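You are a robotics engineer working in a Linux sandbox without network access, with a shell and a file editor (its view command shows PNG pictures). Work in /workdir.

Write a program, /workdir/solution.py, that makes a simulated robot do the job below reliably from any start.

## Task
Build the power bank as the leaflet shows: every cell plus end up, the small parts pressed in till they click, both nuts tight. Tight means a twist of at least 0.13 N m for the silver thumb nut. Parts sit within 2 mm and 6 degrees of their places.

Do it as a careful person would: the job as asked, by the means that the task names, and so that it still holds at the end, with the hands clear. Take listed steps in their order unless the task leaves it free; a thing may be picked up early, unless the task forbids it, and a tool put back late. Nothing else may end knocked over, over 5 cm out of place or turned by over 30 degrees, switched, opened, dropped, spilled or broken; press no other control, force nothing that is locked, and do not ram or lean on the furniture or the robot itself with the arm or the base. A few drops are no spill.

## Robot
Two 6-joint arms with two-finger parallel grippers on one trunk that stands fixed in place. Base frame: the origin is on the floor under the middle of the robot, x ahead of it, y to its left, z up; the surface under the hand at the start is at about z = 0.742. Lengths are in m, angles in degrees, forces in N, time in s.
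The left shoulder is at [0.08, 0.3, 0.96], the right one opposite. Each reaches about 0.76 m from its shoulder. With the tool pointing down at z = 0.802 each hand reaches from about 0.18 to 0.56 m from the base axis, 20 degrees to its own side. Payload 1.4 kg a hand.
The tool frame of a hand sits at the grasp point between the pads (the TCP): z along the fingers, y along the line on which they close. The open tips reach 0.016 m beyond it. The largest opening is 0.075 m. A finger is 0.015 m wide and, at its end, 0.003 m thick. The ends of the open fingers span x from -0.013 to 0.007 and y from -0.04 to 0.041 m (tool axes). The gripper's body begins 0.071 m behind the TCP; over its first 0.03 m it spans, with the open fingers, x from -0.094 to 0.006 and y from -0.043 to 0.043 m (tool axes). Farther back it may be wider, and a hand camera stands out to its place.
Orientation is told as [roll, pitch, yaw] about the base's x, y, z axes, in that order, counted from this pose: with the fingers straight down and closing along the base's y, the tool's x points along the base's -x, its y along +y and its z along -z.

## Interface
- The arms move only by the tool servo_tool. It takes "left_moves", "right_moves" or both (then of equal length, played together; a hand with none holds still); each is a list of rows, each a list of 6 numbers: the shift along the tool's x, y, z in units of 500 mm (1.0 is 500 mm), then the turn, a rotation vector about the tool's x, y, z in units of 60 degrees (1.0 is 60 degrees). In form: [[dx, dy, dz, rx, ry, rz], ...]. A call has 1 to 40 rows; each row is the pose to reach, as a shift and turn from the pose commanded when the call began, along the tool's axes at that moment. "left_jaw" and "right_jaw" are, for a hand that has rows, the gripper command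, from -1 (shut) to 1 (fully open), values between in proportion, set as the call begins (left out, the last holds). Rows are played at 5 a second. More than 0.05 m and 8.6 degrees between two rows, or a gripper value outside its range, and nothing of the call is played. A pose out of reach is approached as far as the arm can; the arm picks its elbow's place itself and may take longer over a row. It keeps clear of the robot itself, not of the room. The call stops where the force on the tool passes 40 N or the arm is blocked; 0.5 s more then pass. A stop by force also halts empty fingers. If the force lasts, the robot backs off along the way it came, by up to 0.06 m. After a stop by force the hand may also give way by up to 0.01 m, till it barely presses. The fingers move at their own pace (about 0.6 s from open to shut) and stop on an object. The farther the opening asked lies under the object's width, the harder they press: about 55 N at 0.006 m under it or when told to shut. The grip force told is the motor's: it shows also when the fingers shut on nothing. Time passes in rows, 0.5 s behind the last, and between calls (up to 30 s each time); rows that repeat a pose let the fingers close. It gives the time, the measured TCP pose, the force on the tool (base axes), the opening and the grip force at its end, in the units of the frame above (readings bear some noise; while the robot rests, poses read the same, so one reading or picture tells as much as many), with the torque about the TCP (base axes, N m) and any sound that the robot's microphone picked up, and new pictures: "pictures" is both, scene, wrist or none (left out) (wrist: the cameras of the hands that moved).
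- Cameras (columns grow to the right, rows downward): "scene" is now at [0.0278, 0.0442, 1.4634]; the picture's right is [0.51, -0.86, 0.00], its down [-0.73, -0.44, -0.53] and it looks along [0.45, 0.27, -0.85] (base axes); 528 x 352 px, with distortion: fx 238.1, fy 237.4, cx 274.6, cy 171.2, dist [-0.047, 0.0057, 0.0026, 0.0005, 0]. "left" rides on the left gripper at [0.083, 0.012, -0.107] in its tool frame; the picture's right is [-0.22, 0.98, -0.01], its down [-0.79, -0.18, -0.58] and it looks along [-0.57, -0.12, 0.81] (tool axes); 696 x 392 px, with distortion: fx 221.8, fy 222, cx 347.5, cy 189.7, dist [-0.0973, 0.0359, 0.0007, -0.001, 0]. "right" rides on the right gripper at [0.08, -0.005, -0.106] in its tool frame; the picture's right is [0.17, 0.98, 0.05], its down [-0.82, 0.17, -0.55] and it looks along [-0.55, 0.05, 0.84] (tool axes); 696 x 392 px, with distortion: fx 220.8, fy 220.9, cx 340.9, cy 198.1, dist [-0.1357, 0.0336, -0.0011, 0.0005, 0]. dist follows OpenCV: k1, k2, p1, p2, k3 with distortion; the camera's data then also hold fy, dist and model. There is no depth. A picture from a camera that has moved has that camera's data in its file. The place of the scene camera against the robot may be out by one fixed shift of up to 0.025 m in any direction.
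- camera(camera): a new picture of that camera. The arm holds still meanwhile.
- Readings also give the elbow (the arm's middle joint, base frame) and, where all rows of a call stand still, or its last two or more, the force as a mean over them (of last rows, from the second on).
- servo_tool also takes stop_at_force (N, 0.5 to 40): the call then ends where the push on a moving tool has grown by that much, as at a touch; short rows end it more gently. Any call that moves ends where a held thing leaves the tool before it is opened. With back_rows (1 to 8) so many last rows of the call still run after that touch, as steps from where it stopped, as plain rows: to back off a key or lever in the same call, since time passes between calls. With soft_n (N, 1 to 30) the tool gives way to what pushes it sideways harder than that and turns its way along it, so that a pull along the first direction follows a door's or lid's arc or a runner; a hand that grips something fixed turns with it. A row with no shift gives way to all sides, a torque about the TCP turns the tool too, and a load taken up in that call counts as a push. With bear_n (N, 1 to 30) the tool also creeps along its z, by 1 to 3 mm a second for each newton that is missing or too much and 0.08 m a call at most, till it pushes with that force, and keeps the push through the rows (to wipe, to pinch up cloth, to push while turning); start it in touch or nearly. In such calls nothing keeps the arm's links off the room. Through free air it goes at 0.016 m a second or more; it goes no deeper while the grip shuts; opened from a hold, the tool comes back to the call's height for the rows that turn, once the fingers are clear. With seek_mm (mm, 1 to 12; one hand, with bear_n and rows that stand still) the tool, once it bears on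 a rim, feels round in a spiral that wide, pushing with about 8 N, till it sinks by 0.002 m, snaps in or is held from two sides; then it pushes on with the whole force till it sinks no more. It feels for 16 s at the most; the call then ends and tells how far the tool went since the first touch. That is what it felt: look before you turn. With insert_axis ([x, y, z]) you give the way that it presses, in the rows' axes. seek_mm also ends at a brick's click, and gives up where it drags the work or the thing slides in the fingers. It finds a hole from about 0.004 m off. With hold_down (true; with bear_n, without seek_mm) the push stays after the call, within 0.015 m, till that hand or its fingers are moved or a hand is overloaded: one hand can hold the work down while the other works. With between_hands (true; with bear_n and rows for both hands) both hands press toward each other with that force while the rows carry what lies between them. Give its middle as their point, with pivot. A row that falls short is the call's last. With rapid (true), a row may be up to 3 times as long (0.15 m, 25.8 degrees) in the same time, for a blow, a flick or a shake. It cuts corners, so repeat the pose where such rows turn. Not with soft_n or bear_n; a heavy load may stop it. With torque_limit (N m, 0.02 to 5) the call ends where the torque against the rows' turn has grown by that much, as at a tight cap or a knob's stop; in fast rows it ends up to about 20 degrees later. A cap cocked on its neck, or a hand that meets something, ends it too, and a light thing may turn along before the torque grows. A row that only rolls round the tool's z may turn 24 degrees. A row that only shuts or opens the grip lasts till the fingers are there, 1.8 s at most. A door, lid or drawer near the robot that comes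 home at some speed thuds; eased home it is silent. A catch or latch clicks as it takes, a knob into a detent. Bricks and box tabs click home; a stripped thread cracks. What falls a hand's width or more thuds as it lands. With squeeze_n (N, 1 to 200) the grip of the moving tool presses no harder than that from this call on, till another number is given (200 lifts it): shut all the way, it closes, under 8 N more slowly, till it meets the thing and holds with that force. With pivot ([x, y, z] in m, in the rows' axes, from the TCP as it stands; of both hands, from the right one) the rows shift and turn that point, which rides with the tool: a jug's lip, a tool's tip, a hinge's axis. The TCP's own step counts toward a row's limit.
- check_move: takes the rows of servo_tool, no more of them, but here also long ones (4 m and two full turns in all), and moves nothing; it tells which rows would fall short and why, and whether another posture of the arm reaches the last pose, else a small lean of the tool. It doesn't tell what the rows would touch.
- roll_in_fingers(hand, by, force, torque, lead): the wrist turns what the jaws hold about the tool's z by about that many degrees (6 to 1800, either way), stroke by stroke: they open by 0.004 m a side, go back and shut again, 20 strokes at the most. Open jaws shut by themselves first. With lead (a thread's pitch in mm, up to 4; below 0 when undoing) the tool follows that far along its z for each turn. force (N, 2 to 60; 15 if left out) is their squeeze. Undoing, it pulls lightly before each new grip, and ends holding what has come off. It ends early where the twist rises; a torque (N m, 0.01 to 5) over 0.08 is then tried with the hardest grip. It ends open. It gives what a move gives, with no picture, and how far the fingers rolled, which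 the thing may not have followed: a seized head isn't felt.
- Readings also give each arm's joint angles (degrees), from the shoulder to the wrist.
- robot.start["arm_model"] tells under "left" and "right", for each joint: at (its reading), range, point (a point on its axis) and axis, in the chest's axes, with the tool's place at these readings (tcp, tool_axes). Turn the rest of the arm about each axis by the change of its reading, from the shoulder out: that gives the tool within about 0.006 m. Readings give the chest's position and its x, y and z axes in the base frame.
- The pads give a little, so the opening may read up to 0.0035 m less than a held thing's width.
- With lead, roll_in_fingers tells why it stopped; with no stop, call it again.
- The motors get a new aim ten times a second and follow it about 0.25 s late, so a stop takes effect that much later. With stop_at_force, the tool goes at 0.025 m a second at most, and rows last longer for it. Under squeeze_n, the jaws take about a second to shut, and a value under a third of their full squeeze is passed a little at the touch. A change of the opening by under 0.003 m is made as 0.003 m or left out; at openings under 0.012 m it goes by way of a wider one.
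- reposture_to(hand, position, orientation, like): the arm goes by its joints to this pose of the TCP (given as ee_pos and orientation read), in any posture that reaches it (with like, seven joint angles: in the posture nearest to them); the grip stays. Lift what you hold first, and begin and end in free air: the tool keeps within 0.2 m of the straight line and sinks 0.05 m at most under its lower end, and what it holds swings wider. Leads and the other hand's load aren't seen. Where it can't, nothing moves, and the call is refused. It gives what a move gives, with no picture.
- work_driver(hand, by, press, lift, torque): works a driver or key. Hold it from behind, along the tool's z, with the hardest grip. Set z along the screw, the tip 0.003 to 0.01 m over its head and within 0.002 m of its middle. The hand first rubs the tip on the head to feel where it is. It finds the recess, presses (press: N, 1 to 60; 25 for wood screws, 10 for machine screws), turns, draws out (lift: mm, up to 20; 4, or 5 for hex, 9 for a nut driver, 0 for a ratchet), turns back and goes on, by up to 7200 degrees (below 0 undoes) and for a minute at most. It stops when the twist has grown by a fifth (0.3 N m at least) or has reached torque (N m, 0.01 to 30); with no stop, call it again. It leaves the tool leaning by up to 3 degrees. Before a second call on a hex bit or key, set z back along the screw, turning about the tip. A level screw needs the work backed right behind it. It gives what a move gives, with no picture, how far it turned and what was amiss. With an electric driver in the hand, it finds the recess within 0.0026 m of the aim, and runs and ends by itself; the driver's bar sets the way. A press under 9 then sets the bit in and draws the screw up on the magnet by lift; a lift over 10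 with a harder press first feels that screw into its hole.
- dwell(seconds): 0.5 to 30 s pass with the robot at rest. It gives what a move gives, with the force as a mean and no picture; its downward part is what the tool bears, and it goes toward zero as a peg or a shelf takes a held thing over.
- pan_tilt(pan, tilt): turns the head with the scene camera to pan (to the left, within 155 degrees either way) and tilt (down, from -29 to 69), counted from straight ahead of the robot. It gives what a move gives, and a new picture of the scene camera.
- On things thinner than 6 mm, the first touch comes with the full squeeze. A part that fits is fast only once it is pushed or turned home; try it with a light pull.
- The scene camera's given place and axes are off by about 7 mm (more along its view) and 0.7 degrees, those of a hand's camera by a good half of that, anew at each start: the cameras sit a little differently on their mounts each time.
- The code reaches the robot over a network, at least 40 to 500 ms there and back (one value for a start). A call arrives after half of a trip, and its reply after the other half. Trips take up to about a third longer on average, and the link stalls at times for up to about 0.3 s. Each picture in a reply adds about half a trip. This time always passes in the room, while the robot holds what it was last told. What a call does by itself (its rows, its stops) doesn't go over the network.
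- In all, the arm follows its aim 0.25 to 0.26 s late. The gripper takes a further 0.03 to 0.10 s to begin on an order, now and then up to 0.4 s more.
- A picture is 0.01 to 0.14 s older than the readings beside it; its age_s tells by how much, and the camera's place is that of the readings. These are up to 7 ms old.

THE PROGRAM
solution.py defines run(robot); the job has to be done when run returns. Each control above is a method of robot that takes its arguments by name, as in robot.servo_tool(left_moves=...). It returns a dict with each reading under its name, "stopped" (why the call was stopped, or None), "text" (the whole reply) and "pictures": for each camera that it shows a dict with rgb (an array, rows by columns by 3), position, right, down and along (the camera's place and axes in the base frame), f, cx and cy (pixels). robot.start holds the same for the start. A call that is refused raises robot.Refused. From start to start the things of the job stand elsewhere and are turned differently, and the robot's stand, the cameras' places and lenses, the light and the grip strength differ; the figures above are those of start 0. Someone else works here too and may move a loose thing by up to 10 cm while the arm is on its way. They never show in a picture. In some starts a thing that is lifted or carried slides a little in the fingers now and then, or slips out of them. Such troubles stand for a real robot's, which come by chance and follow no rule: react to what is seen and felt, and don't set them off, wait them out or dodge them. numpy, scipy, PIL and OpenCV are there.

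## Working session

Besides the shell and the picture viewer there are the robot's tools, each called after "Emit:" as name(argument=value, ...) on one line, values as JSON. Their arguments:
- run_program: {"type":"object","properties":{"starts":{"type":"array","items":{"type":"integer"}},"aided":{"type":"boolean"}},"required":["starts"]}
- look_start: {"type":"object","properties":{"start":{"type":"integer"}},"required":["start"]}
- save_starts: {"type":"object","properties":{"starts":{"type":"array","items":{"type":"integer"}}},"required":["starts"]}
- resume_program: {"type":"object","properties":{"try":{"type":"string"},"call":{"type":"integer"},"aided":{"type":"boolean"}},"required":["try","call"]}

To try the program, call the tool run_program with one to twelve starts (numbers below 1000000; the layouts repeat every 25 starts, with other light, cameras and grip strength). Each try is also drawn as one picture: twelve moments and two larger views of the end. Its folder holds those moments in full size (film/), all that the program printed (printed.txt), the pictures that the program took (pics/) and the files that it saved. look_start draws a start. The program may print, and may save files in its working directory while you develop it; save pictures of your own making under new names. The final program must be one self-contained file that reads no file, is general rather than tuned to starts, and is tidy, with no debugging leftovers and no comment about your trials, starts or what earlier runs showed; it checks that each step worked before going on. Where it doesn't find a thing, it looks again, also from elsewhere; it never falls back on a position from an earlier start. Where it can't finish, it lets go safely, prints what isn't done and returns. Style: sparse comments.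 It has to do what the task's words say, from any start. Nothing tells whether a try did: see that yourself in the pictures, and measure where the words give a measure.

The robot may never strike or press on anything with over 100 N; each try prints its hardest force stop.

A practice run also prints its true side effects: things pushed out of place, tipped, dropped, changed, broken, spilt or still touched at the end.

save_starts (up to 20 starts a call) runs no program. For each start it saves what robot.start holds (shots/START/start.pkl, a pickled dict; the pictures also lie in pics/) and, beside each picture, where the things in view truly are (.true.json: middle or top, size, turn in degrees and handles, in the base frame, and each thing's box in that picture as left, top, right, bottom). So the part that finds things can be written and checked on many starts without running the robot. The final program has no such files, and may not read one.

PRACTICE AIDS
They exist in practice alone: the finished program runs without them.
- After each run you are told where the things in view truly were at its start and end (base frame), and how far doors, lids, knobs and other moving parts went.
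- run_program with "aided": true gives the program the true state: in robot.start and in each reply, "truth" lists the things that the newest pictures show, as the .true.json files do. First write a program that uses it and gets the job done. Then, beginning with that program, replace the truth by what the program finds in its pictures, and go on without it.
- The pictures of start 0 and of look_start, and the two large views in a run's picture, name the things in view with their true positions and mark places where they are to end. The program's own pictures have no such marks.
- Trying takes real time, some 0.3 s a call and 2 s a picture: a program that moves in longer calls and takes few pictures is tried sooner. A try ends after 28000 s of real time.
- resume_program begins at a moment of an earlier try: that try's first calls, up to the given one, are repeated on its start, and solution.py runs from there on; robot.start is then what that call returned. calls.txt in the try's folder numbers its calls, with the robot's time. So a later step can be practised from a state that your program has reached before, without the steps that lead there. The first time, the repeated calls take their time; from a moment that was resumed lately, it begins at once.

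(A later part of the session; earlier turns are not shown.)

```bash
cd /workdir && cat src/30_scene.py src/40_arm.py src/50_rig.py
```

```text
# ---------------------------------------------------------------- finding things

def table_tilt(points):
    """The rotation that makes the flat patches near each other lie level."""
    steps = (points[:, None] - points).reshape(-1, 3)
    steps, slope = steps[(norm(steps) < 0.12) & (abs(steps[:, 2]) < 4 * MM)], np.zeros(2)
    for tolerance in np.geomspace(2 * MM, 0.4 * MM, 40):
        weighted = steps[:, :2] * np.exp(-((steps[:, 2] - steps[:, :2] @ slope) / tolerance) ** 2 / 2)[:, None]
        slope = np.linalg.solve(weighted.T @ steps[:, :2], weighted.T @ steps[:, 2])
    return Rotation.from_rotvec([-slope[1], slope[0], 0]).as_matrix()


def leaning_boards(points, level):
    """The leaflets, as solid slabs fitted to the landmarks above the table."""
    points, boards = points[points[:, 2] > level + 0.035], []
    while len(points) > 30 and len(boards) < 2:
        a, b, c = points[RANDOM.integers(len(points), size=(3, 400))]
        normals = unit(np.cross(b - a, c - a))
        near = (abs(points @ normals.T - (a * normals).sum(1)) < 3 * MM) & (abs(abs(normals[:, 2]) - 0.5) < 0.3)
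        on = near[:, near.sum(0).argmax()]
        if on.sum() < 25:
            break
        on &= norm(points - np.median(points[on], axis=0)) < 0.3
        middle = points[on].mean(0)
        normal = np.linalg.svd(points[on] - middle, full_matrices=False)[2][2]
        normal = normal * np.sign(normal[2])
        side = unit(np.cross(UP, normal))
        T = pose(np.c_[side, np.cross(normal, side), normal], middle)
        left, right = np.percentile((points[on] - middle) @ side, (0.5, 99.5)) / MM
        boards.append(Thing(Shape("leaflet").solid(-250, 0, right - left + 50, 440, ((left + right) / 2, 0)), T))
        points = points[boards[-1].shape.distance(T, points) > 0.03]
    return boards


class Mosaic:
    """How well the views agree on a colour, at each place over the table."""

    PITCH = 2.5 * MM

    def __init__(self, views, low, high):
        self.views, self.layers, self.maps = views, {}, {}
        self.grid = np.stack(np.meshgrid(*(np.arange(a, b, self.PITCH) for a, b in zip(low, high))), -1)

    def colour(self, colour, z):
        z = round(z / (4 * MM)) * 4 * MM
        if (colour, z) not in self.maps:
            coarse = self.grid[::4, ::4] + 1.5 * self.PITCH
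            points = np.dstack([coarse, np.full(coarse.shape[:2], z)])
            votes, total = 0, 4.0
            for view in self.views:
                uv, weight = (cv2.resize(a.astype("f"), None, fx=4, fy=4)[:len(self.grid), :self.grid.shape[1]]
                              for a in (view.project(points), norm(points - view.eye) ** -2))
                weight *= view.room(uv) > 0
                votes, total = votes + weight * view.shows(colour, uv), total + weight
            self.maps[colour, z] = np.pad(votes / total, 50)
        return self.maps[colour, z]

    def share(self, colour, points):
        rows, columns = self.grid.shape[:2]
        cells = (points[:, :2] / self.PITCH).round().astype(int) + 50
        return sum(self.colour(colour, z)[v:v + rows, u:u + columns] for (u, v), z in zip(cells, points[:, 2])) / len(points)

    def candidates(self, shape, rests, count):
        """The likeliest poses of the shape, which lies as in one of the rests, turned about the vertical."""
        best, which, poses = np.zeros(self.grid.shape[:2], "f"), np.zeros(self.grid.shape[:2], int), []
        for rest in rests:
            spots = shape.spots_seen(rest, rest[:3, 3] + UP)
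            box = apply(rest, corners(*shape.bounds()))
            ring = box.mean(0) + (np.ptp(box, axis=0) / 2 + [4 * MM, 4 * MM, 0]) * (compass(8).round() + UP)
            turns = 1 if shape.round and abs(rest[2, 2]) > 0.9 else 16 if norm(np.ptp(box, axis=0)) < 0.06 else 36
            for angle in np.arange(turns if spots else 0) * 2 * np.pi / turns:
                T = spin(2, angle) @ rest
                shares = [self.share(colour, apply(T, points)) + 0.1 for colour, points in spots.items()]
                score = np.prod(shares, axis=0) ** (1 / len(shares)) - 0.1
                score *= 1 - 0.8 * self.share(next(iter(spots)), ring @ rot(2, angle).T)
                which[score > best], best = len(poses), np.maximum(best, score)
                poses.append(T)
        smooth = cv2.GaussianBlur(best, (0, 0), 0.7)
        v, u = np.nonzero((smooth == cv2.dilate(smooth, np.ones((9, 9)))) & (smooth > max(0.08, 0.3 * smooth.max())))
        return [shift(*self.grid[v[k], u[k]]) @ poses[which[v[k], u[k]]] for k in np.argsort(-smooth[v, u])[:count]]


def resting(shape, R, z):
    box = corners(*shape.bounds()) @ R.T
    return pose(R, (*-box.mean(0)[:2], z - box[:, 2].min()))


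class Scene:
    """The table, the holder, the parts and what else stands about."""

    AREA = (0.2, -0.65), (0.85, 0.8)

    def __init__(self, views):
        self.views, self.shapes, self.things, self.risers = list(views), make_shapes(), [], []
        self.level, self.landmarks = rough_alignment(views), Landmarks()
        self.add_landmarks(views, UP, self.level + np.arange(-0.02, 0.036, 0.002))
        stand = about(np.array([0.5, 0, self.level]), table_tilt(self.landmarks.points))
        self.landmarks = Landmarks()
        for view in views:
            view.T, view.calibration.stand = stand @ view.T, stand
            view.mask_hand(2)
        self.add_landmarks(views, UP, self.level + np.arange(-0.02, 0.036, 0.002))
        facing = rot(2, -12 * DEG) @ rot(1, -55 * DEG) @ UP
        self.add_landmarks(views, facing, facing @ [0.75, 0, self.level] + np.arange(-0.15, 0.15, 0.003))
        self.boards = leaning_boards(self.landmarks.points, self.level)
        balance_white(views, self.level)

    def add_landmarks(self, views, normal, depths):
        for view in views:
            nearest = sorted(self.views, key=lambda other: norm(other.eye - view.eye))
            self.landmarks.extend(view, nearest[1:11], normal, depths)
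        for _ in range(2):
            self.landmarks.refine(self.views)

    def named(self, name):
        return [thing for thing in self.things if thing.shape.name == name]

    def clearance(self, balls, skip=(), table=True, room=0.03):
        if table:
            room = min((balls @ [0, 0, 1, -1]).min() - self.level, room)
        for thing in self.things + self.boards + self.risers:
            near = balls[norm(balls[:, :3] - thing.middle) - balls[:, 3] < thing.radius + room]
            if len(near) and thing not in skip:
                room = min(room, (thing.shape.distance(thing.T, near[:, :3]) - near[:, 3]).min())
        return room

    def free_spots(self, thing):
        """Places on the bare table and on the risers where the thing may be set down."""
        room = max(thing.shape.bounds()[1, :2]) * 0.8
        cells = np.argwhere(self.bare[::8, ::8] > room) * 8 * Mosaic.PITCH
        places = [(*(self.AREA[0] + cell[::-1]), self.level) for cell in cells]
        places = [p for p in places if self.clearance(np.array([[*p, 0]]) + [0, 0, 0.01, 0], [thing], False, 1) > room + 0.015]
        places += [riser.T[:3, 3] for riser in self.risers if min(riser.radius / thing.radius, 1) > 0.3
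                   and self.clearance(moved(riser.T, np.zeros((1, 4))), [thing, riser], False, 1) > 0.02]
        return pose(p=np.reshape(places, (-1, 3)))

    def map_table(self, mosaic):
        bare = (mosaic.share("table", np.array([[0, 0, self.level]])) > 0.6).astype(np.uint8)
        cells = [(apply(thing.T, corners(*thing.shape.bounds()))[:, :2] - self.AREA[0]) / mosaic.PITCH for thing in self.things]
        known = cv2.fillConvexPoly(0 * bare, cv2.convexHull(np.concatenate(cells).astype(np.int32)), 1)
        known = cv2.distanceTransform(1 - known, cv2.DIST_L2, 3) * mosaic.PITCH < 0.07
        self.bare = cv2.distanceTransform(bare * known, cv2.DIST_L2, 3) * mosaic.PITCH
        self.risers = [Thing(Shape("riser").solid(-9, 0, *1.15 * thing.shape.bounds()[1, :2] / MM), thing.T)
                       for thing in self.things if thing.T[2, 3] > self.level + 7 * MM and not thing.shape.round
                       and thing is not self.holder]

    def is_free(self, thing):
        room = min(np.subtract(*thing.shape.bounds()[::-1])) / 2 - 3 * MM
        return all(other.shape.distance(other.T, thing.middle) > room and norm(other.middle - thing.middle) > 8 * MM
                   for other in self.things + self.boards)

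    def find(self, mosaic, name, count, rests, height):
        found = []
        for T in mosaic.candidates(self.shapes[name], rests, 40):
            thing = Thing(self.shapes[name], T)
            views = best_views(mosaic.views, thing, 7)
            if views and self.is_free(thing) and len(found) < count + 5:
                search(thing.doubt(3, height, 1 if thing.radius > 0.02 else 6, 7), views, self.things)
                fit([thing.doubt(3, 3, 4, 4)], views, self.things)
                thing.rating = likeness(thing, views, self.things)(thing.T[None], 0)[0]
                found.append(thing)
        trace(name, [round(float(t.rating), 2) for t in found])
        for thing in sorted(found, key=lambda thing: -thing.rating):
            if count and thing.rating > 0.35 and self.is_free(thing):
                self.things.append(thing)
                count -= 1

    def find_holder(self, mosaic):
        shape, best = self.shapes["holder"], (0.35, None, None)
        rests = [shift(z=self.level + z) for z in np.arange(-12, 12, 4) * MM]
        for T, scale in itertools.product(mosaic.candidates(shape, rests, 2), (0.95 * MM, MM, 1.05 * MM)):
            shape.scale, thing = scale, Thing(shape, T)
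            views = best_views(mosaic.views, thing, 6)
            best = max(best, (search(thing.doubt(3, 4, 0.3, 4), views), thing, scale), key=lambda item: item[0])
        trace("holder", best)
        if best[1] is None:
            raise Trouble("the cell holder is not to be seen")
        _, self.holder, shape.scale = best
        self.things.append(self.holder)
        self.measure([self.holder])

    def measure(self, things):
        fit([thing.doubt(3, 3, 0.2, 3) for thing in things], best_views(self.views, self.holder, 14), self.things,
            (3, 2, 2, 1.5), rescale=True)
        for shape in self.shapes.values():
            shape.scale = self.holder.shape.scale
        self.level = self.holder.T[2, 3] - 8 * self.holder.shape.scale

    def find_parts(self, mosaic):
        lifts = {"contact plate": 11.5, "top plate": 11.5, "charge board": 11.5, "lamp chip": 11.5, "sleeve": 0, "rack": 0}
        for name, count in {"rack": 1, **PARTS}.items():
            rest = resting(self.shapes[name], np.eye(3), self.level + lifts.get(name, 2.5) * MM)
            self.find(mosaic, name, count - len(self.named(name)), [rest], 2.5)


# ---------------------------------------------------------------- moving an arm

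SHOULDER_ONLY, WRIST_ONLY = np.eye(6)[1], np.arange(6) > 2


class Arm:
    """An arm driven joint by joint. Its angles are true ones, unless they are called readings."""

    STICTION = DEG * np.array([0.4, 1.0, -0.9, 0.65, 0.6, 0.55])
    DRAG = DEG * np.array([0.25, 0.9, 0.5, 0.5, 0.45, 0.38])
    STIFFNESS = np.array([75, 70, 70, 15, 10, 10])

    def __init__(self, robot, side):
        self.robot, self.side, self.outward = robot, side, 1 if side == "left" else -1
        self.base = np.array([0.06, 0.3 * self.outward, 0.96])
        self.read(robot.start)
        self.command, self.aim = self.read_pose, self.reading
        self.calibration = Calibration(self.base, inv(self.read_pose) @ camera_pose(robot.start["pictures"][side]))
        self.lens = Lens(robot.start["pictures"][side])
        self.bias, self.residual = DEG * np.array([0, -0.25, 0, 0, 0, 0]), np.eye(4)
        self.held, self.grip, self.heard, self.view = None, None, "", None
        self.rest = inverse(self.base, pose(tool_axes(self.outward * 55 * DEG, 10 * DEG), (0.2, 0.5 * self.outward, 1)))

    def read(self, reply):
        angles, s = DEG * np.array(reply[self.side + "_joint angles"]), -self.outward
        self.reading = (angles[[0, 1, 3, 4, 5, 6]] - [0, 0, 0, 0, np.pi / 2, 0]) * [s, 1, 1, 1, s, s]
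        R = Rotation.from_euler("xyz", reply[self.side + "_orientation"], degrees=True).as_matrix()
        self.read_pose = pose(R * [-1, 1, -1], reply[self.side + "_ee_pos"])
        self.gap = reply[self.side + "_finger_gap"]
        self.force, self.torque = np.array(reply[self.side + "_force"]), np.array(reply[self.side + "_ft_torque"])

    @property
    def q(self):
        return self.reading + self.calibration.error(self.reading)

    @property
    def tool(self):
        return self.tool_at(self.q)

    def tool_at(self, q):
        return self.calibration.stand @ forward(self.base, q) @ self.residual

    def joints(self, T):
        return inverse(self.base, inv(self.calibration.stand) @ T @ inv(self.residual))

    def room(self, q):
        return np.minimum(joint_room(q), joint_room(q - self.calibration.values[:6]))

    def aim_for(self, q):
        return q - self.calibration.error(q - self.calibration.values[:6]) + self.bias

    def line(self, T, step=6 * MM):
        """Joint angles along a straight way of the tool."""
        move = offset(self.tool, T)
        count = int(max(norm(move[:3]), 0.15 * norm(move[3:])) / step) + 1
        return self.joints(self.tool @ nudges(np.linspace(0 * move, move, count + 1)[1:]))

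    def swung(self, q, height):
        """The joints after the shoulder alone has raised the tool."""
        return q + SHOULDER_ONLY * height / jacobian(self.base, q)[2, 1]

    def yielding(self, q, point, force):
        """How far the aims must lie beyond the joints to exert the force at the point."""
        return force @ jacobian(self.base, q, point)[:3] / self.STIFFNESS

    def hand(self, gap=None, load=None):
        """Balls that cover the hand, its camera and a load, in the tool's frame."""
        shape, grip = load or (self.held and self.held.shape, self.grip)
        parts = [gripper_balls(round(self.gap if gap is None else gap, 3)), moved(self.calibration.mount, CAMERA_BALLS)]
        return np.concatenate(parts + ([moved(grip, shape.balls())] if shape else []))

    def balls(self, q, hand):
        T, joints, _ = chain(self.base, q)
        links = [np.c_[np.linspace(joints[k], joints[k + 1], 6), [radius] * 6] for k, radius in ((1, 0.06), (2, 0.06), (3, 0.05))]
        return moved(self.calibration.stand, np.concatenate([moved(T @ self.residual, hand)] + links))

    def play(self, aims, gap=None, **options):
        """Sends the motors through the given aims; returns why that was cut short, if it was."""
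        steps = [(self.aim, self.command)]
        for aim in aims:
            start, move = steps[-1][0], offset(steps[-1][1], forward(self.base, aim))
            count = int(max(norm(move[:3]) / 0.028, norm(move[3:]) / (6 * DEG), abs(aim - start).max() / (4 * DEG))) + 1
            steps += [(a, forward(self.base, a)) for a in np.linspace(start, aim, count + 1)[1:]]
        if gap is not None:
            options[self.side + "_jaw"] = float(np.clip(gap / 0.0375 - 1, -1, 1))
        for k in range(1, len(steps), 40):
            rows = [(offset(self.command, T) / np.repeat([0.5, 60 * DEG], 3)).tolist() for _, T in steps[k:k + 40]]
            reply = self.robot.servo_tool(**{self.side + "_moves": rows}, **options)
            self.aim, self.command = steps[k:k + 40][-1]
            self.read(reply)
            self.heard += reply["text"].lower()
            if reply["stopped"]:
                trace("STOP", reply["stopped"])
                self.aim = self.reading + self.bias
                self.command = forward(self.base, self.aim)
                return reply["stopped"]
        return None

    def trail(self, path):
        """Aims that lead the joints along the path in spite of their friction."""
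        path = np.array([self.q, *path])
        leads = self.DRAG * np.tanh((path[1:] - path[np.maximum(np.arange(len(path) - 1) - 4, 0)]) / (0.3 * DEG))
        return [self.aim_for(q) + lead for q, lead in zip(path[1:], leads)]

    def shiver(self, aim, joints=1.0, size=2.2, count=14):
        """A fading shiver, which leaves sticky joints at their aim."""
        return [aim + k * self.STICTION * joints for k in np.linspace(size, 0.6, count) * (-1) ** np.arange(count)] + [aim]

    def stir(self, aim, size, count=24):
        """A trembling of all joints about the aim, by which a part finds its way in."""
        swell = size * np.sin(np.linspace(0.5, np.pi, count)) ** 0.5
        phases = np.arange(count)[:, None] * [1.3, 3.1, 2.6, 1.9, 1.5, 2.2] + RANDOM.uniform(0, 7, 6)
        return aim + swell[:, None] * np.sin(phases) * self.STICTION * [0.7, 1, 0.7, 1, 1, 1]

    def picture(self):
        picture = self.robot.camera(camera=self.side)["pictures"][self.side]
        return View(picture, self.calibration, self.reading, self.gap)


# ---------------------------------------------------------------- two arms in the room

class Rig:
    """Moves both arms clear of things and of each other, and looks with their cameras."""

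    CRUISE = 0.135
    # Bearing from the work, distance from the shoulder, lean, turn and height of the first looks.
    SURVEY = [(55, 0.30, 5, 0, 0.93), (45, 0.46, 30, -20, 0.96), (22, 0.50, 25, -60, 0.92), (10, 0.42, -10, -95, 0.92),
              (20, 0.33, 0, 0, 0.98), (0, 0.36, 10, 50, 0.92), (-8, 0.46, 15, 85, 0.92), (-20, 0.45, 25, 35, 0.96),
              (0, 0.52, 40, 10, 0.925), (8, 0.40, 25, -10, 0.92)]

    def __init__(self, robot):
        self.robot, self.arms, self.scene = robot, [Arm(robot, side) for side in ("left", "right")], None

    def other(self, arm):
        return self.arms[arm is self.arms[0]]

    def work_centre(self):
        """Roughly the middle of the work, which lies to the left of the large blue mat."""
        view = View(self.robot.camera(camera="scene")["pictures"]["scene"])
        tone = (view.rgb + 4.0) / np.median(view.rgb[100:250, 150:380] + 4.0, axis=(0, 1))
        v, u = np.nonzero((tone[..., 2] > 1.6 * tone[..., 0]) & (tone[..., 2] > 0.5))
        blue, ahead = view.on_level(np.c_[u, v], TABLE_GUESS), 0.52 * unit(view.T[:3, 2] * [1, 1, 0])
        blue = blue[norm((blue - ahead)[:, :2]) < 0.45]
        if len(blue) < 300:
            return ahead
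        mat = np.median(blue, axis=0)
        return mat + 0.2 * rot(2, 0.6 * np.arctan2(mat[1], mat[0]))[:, 1]

    def survey(self):
        for arm in self.arms:
            arm.play([arm.aim_for(arm.rest)], gap=0.02)
        centre, views = self.work_centre(), []
        for arm in self.arms:
            s, towards = arm.outward, np.arctan2(*(centre - arm.base)[1::-1])
            for aside, distance, lean, turn, z in self.SURVEY:
                bearing = s * min(s * towards + aside * DEG, 40 * DEG)
                place = (*(arm.base + distance * rot(2, bearing)[:, 0])[:2], z)
                aim = arm.aim_for(arm.joints(pose(tool_axes(bearing + s * turn * DEG, lean * DEG), place)))
                arm.play([aim] * 3)
                views.append(arm.picture())
            arm.play([arm.aim_for(arm.rest)])
        self.scene = Scene(views)

    def clearance(self, arm, q, hand, skip=()):
        return self.scene.clearance(arm.balls(q, hand), (*skip, *(a.held for a in self.arms)))

    def apart(self, arm, hand):
        """A function that tells how far the arm would be from the other one."""
        other = self.other(arm)
        theirs = other.balls(other.q, other.hand())
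        large = theirs[theirs[:, 3] > 0.02]
        tree = cKDTree(theirs[:, :3])

        def distance(q):
            mine = arm.balls(q, hand)
            mine = np.r_[mine[::4], mine[mine[:, 3] > 0.02]]
            to_large = (norm(mine[:, None, :3] - large[:, :3]) - large[:, 3]).min(1)
            return (np.minimum(to_large, tree.query(mine[:, :3], distance_upper_bound=0.12)[0] - 8 * MM) - mine[:, 3]).min()

        return distance

    def rise(self, arm, q, hand, skip=()):
        """A way up to the cruising height, as straight as reach and room allow."""
        path, wanted = [q], min(self.clearance(arm, q, hand, skip), 0.012)
        choices = sorted(itertools.product((1, 0.5), (0, 0.3, 0.7, 1.2, -0.5), (0, 0.6, -0.6), (0, 2, 4, -3)),
                         key=lambda c: 1 - c[0] + abs(c[1]) + 2 * abs(c[2]) + abs(c[3]) / 3)
        while len(path) < 25:
            T = arm.tool_at(path[-1])
            if (moved(T, hand) @ [0, 0, 1, -1]).min() > self.scene.level + self.CRUISE:
                break
            inward, step, best = unit((arm.base - T[:3, 3]) * [1, 1, 0]), min(4 + 2 * len(path), 20) * MM, (-9, None)
            side = np.cross(UP, inward)
            for up, back, aside, lean in choices:
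                turn = about(T[:3, 3], cv2.Rodrigues(side * lean * step)[0])
                q = arm.joints(shift(*step * (up * UP + back * inward + aside * side)) @ turn @ T)
                if arm.room(q) >= min(arm.room(path[-1]), 2 * DEG):
                    best = max(best, (self.clearance(arm, q, hand, skip), q), key=lambda item: item[0])
                    if best[0] > wanted - 0.5 * MM:
                        break
            if best[1] is None:
                best = wanted, path[-1] - 2 * step * SHOULDER_ONLY
            wanted = min(max(wanted, best[0] - 4 * MM), 0.012)
            path.append(best[1])
        return path

    def route(self, arm, goal, hand, skip):
        """A free way for the arm, as the part that leaves the work and the rest, or None."""
        def between(a, b):
            return list(np.linspace(a, b, int(abs(b - a).max() / (2.4 * DEG)) + 2)[1:])

        def free(q):
            return (apart(q) > distance and (moved(arm.tool_at(q), hand) @ [0, 0, 1, -1]).min() > self.scene.level + 0.05
                    and self.clearance(arm, q, hand) > 0.02)

        apart = self.apart(arm, hand)
        distance = min(0.02, apart(arm.q) - 2 * MM)
        up, down = (list(itertools.takewhile(lambda q: apart(q) > distance, self.rise(arm, q, balls, skip)))
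                    for q, balls in ((arm.q, arm.hand()), (goal, hand)))
        if not down or not up:
            return None
        ends = [(q, down[:k][::-1]) for k, q in enumerate(down) if free(q)]
        tucked = [q + share * (arm.rest - q) * [0, 1, 1, 1, 1, 0] for q in (up[-1], down[-1]) for share in (0.2, 0.5, 1)]
        around = [q + RANDOM.normal(0, size * DEG, 6) for q in (up[-1], down[-1]) for size in np.linspace(4, 25, 15)]
        nodes = (ends or [(down[-1], down[:-1][::-1])]) + [(q, None) for q in tucked + around if arm.room(q) > 0 and free(q)]
        starts = [k for k, q in enumerate(up) if free(q)] or [len(up) - 1]
        queue, reached, order = [], set(), itertools.count()

        def expand(cost, first, path):
            for k, (q, tail) in enumerate(nodes):
                total = cost + norm(q - (first + path)[-1])
                heapq.heappush(queue, (total + norm(q - goal), next(order), total, k, first, path))

        for k in starts:
            expand(norm(up[k] - up[0]), up[:k + 1], [])
        while queue:
            _, _, cost, k, first, path = heapq.heappop(queue)
            steps = between((first + path)[-1], nodes[k][0])
            if k not in reached and all(map(free, steps[:-1])):
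                if nodes[k][1] is not None:
                    return first[1:], path + steps + nodes[k][1]
                reached.add(k)
                expand(cost, first, path + steps)
        return None

    def travel(self, arm, goal, gap=None, skip=()):
        hand, other = arm.hand(gap), self.other(arm)
        way = self.route(arm, goal, hand, skip)
        if way is None and goal is not arm.rest:
            for mover in (other,) if self.route(other, other.rest, other.hand(), ()) else (arm, other):
                self.park(mover)
            way = self.route(arm, goal, hand, skip)
        if way is None:
            raise Trouble(f"the {arm.side} arm finds no free way")
        up, onward = way
        if up and gap is not None:
            self.follow(arm, arm.trail(up))
            up = []
        aims = arm.trail(up + onward)
        self.follow(arm, aims + aims[-1:], gap=gap)

    def follow(self, arm, aims, **options):
        arm.view = self.other(arm).view = None
        stopped = arm.play(aims, **options)
        if stopped:
            raise Trouble(stopped)

    def park(self, arm):
        self.travel(arm, arm.rest)

    def look(self, arm):
        """A placed view from where the arm stands; it also tells where the hand truly is."""
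        if arm.view is None:
            view = arm.view = arm.picture()
            view.mask_hand(2)
            self.scene.landmarks.place(view)
            view.cov = view.cov + np.diag(np.repeat([0.05 * MM, 0.02 * DEG], 3) ** 2)
            arm.residual = inv(arm.calibration.stand @ forward(arm.base, arm.q)) @ view.tool
        if arm.held:
            arm.held.T = arm.tool @ arm.grip
        arm.view.hands = self.hand_planes(self.other(arm))
        return arm.view

    @staticmethod
    def hand_planes(arm):
        camera = apply(arm.calibration.mount, corners((-0.024, -0.024, -0.04), (0.024, 0.07, 0))[[0, 2, 4, 6, 1, 3, 5, 7]])
        return hull_planes(apply(arm.tool, np.r_[hand_hulls(arm.gap), [camera]])) + [0, 0, 0, 0.5 * MM]

    def watch(self, arm, points, eyes=(), slopes=(25, 60), near=0.13, skip=()):
        """Brings the arm's camera to where it sees the points well, across the sight of the given eyes."""
        middle, lens, hand = points.mean(0), arm.lens, arm.hand()
        own = hull_planes(hand_hulls(arm.gap)) + [0, 0, 0, 8 * MM]
        solids = np.concatenate([self.hand_planes(self.other(arm))] + [
            thing.shape.planes(thing.T) - [0, 0, 0, MM] for thing in self.scene.things
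            if thing not in skip and norm(thing.middle - middle) < 0.15 + thing.radius])
        lean, turn, roll, distance, u, v = RANDOM.uniform((-15, -180, -25, near, 0.15, 0.12), (55, 180, 25, 0.4, 0.85, 0.85), (12000, 6)).T
        R = tool_axes(turn * DEG, lean * DEG, roll * DEG)
        sights = apply(arm.calibration.mount, unit(lens.rays(np.c_[u, v] * lens.size)) * distance[:, None])
        tools = np.r_[[arm.tool], pose(R, middle - (R @ sights[..., None])[..., 0])]
        q, cameras = arm.joints(tools), tools @ arm.calibration.mount
        ways = cameras[:, :3, 3] - middle
        slope = np.arcsin(unit(ways)[:, 2]) / DEG
        worth = (arm.room(q) > 5 * DEG) * np.exp(-abs(slope - np.clip(slope, *slopes)) / 15) / np.maximum(norm(ways), near)
        for eye in eyes:
            worth *= norm(np.cross(unit(ways), unit(eye - middle)))
        worth *= (tools[:, 2, 3] > self.scene.level + 0.075) * np.where(np.arange(len(q)), 1, 1.3)
        best, apart = (0.0, None), self.apart(arm, hand)
        for k in np.argsort(-worth)[:400]:
            if worth[k] <= best[0]:
                break
            uv, eye = lens.project(apply(inv(cameras[k]), points)), cameras[k, :3, 3]
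            seen = (abs(uv / lens.size - 0.5) < 0.45).all(1) & ~hidden(eye, points, solids)
            seen &= ~hidden(arm.calibration.mount[:3, 3], apply(inv(tools[k]), points), own)
            if (worth[k] * seen.mean() > best[0] and self.clearance(arm, q[k], hand) > 0.025 - 0.01 * (k == 0)
                    and apart(q[k]) > 0.05 - 0.02 * (k == 0)):
                best = worth[k] * seen.mean(), k
        if best[1] is None:
            return False
        if best[1]:
            self.travel(arm, q[best[1]])
        return True
```

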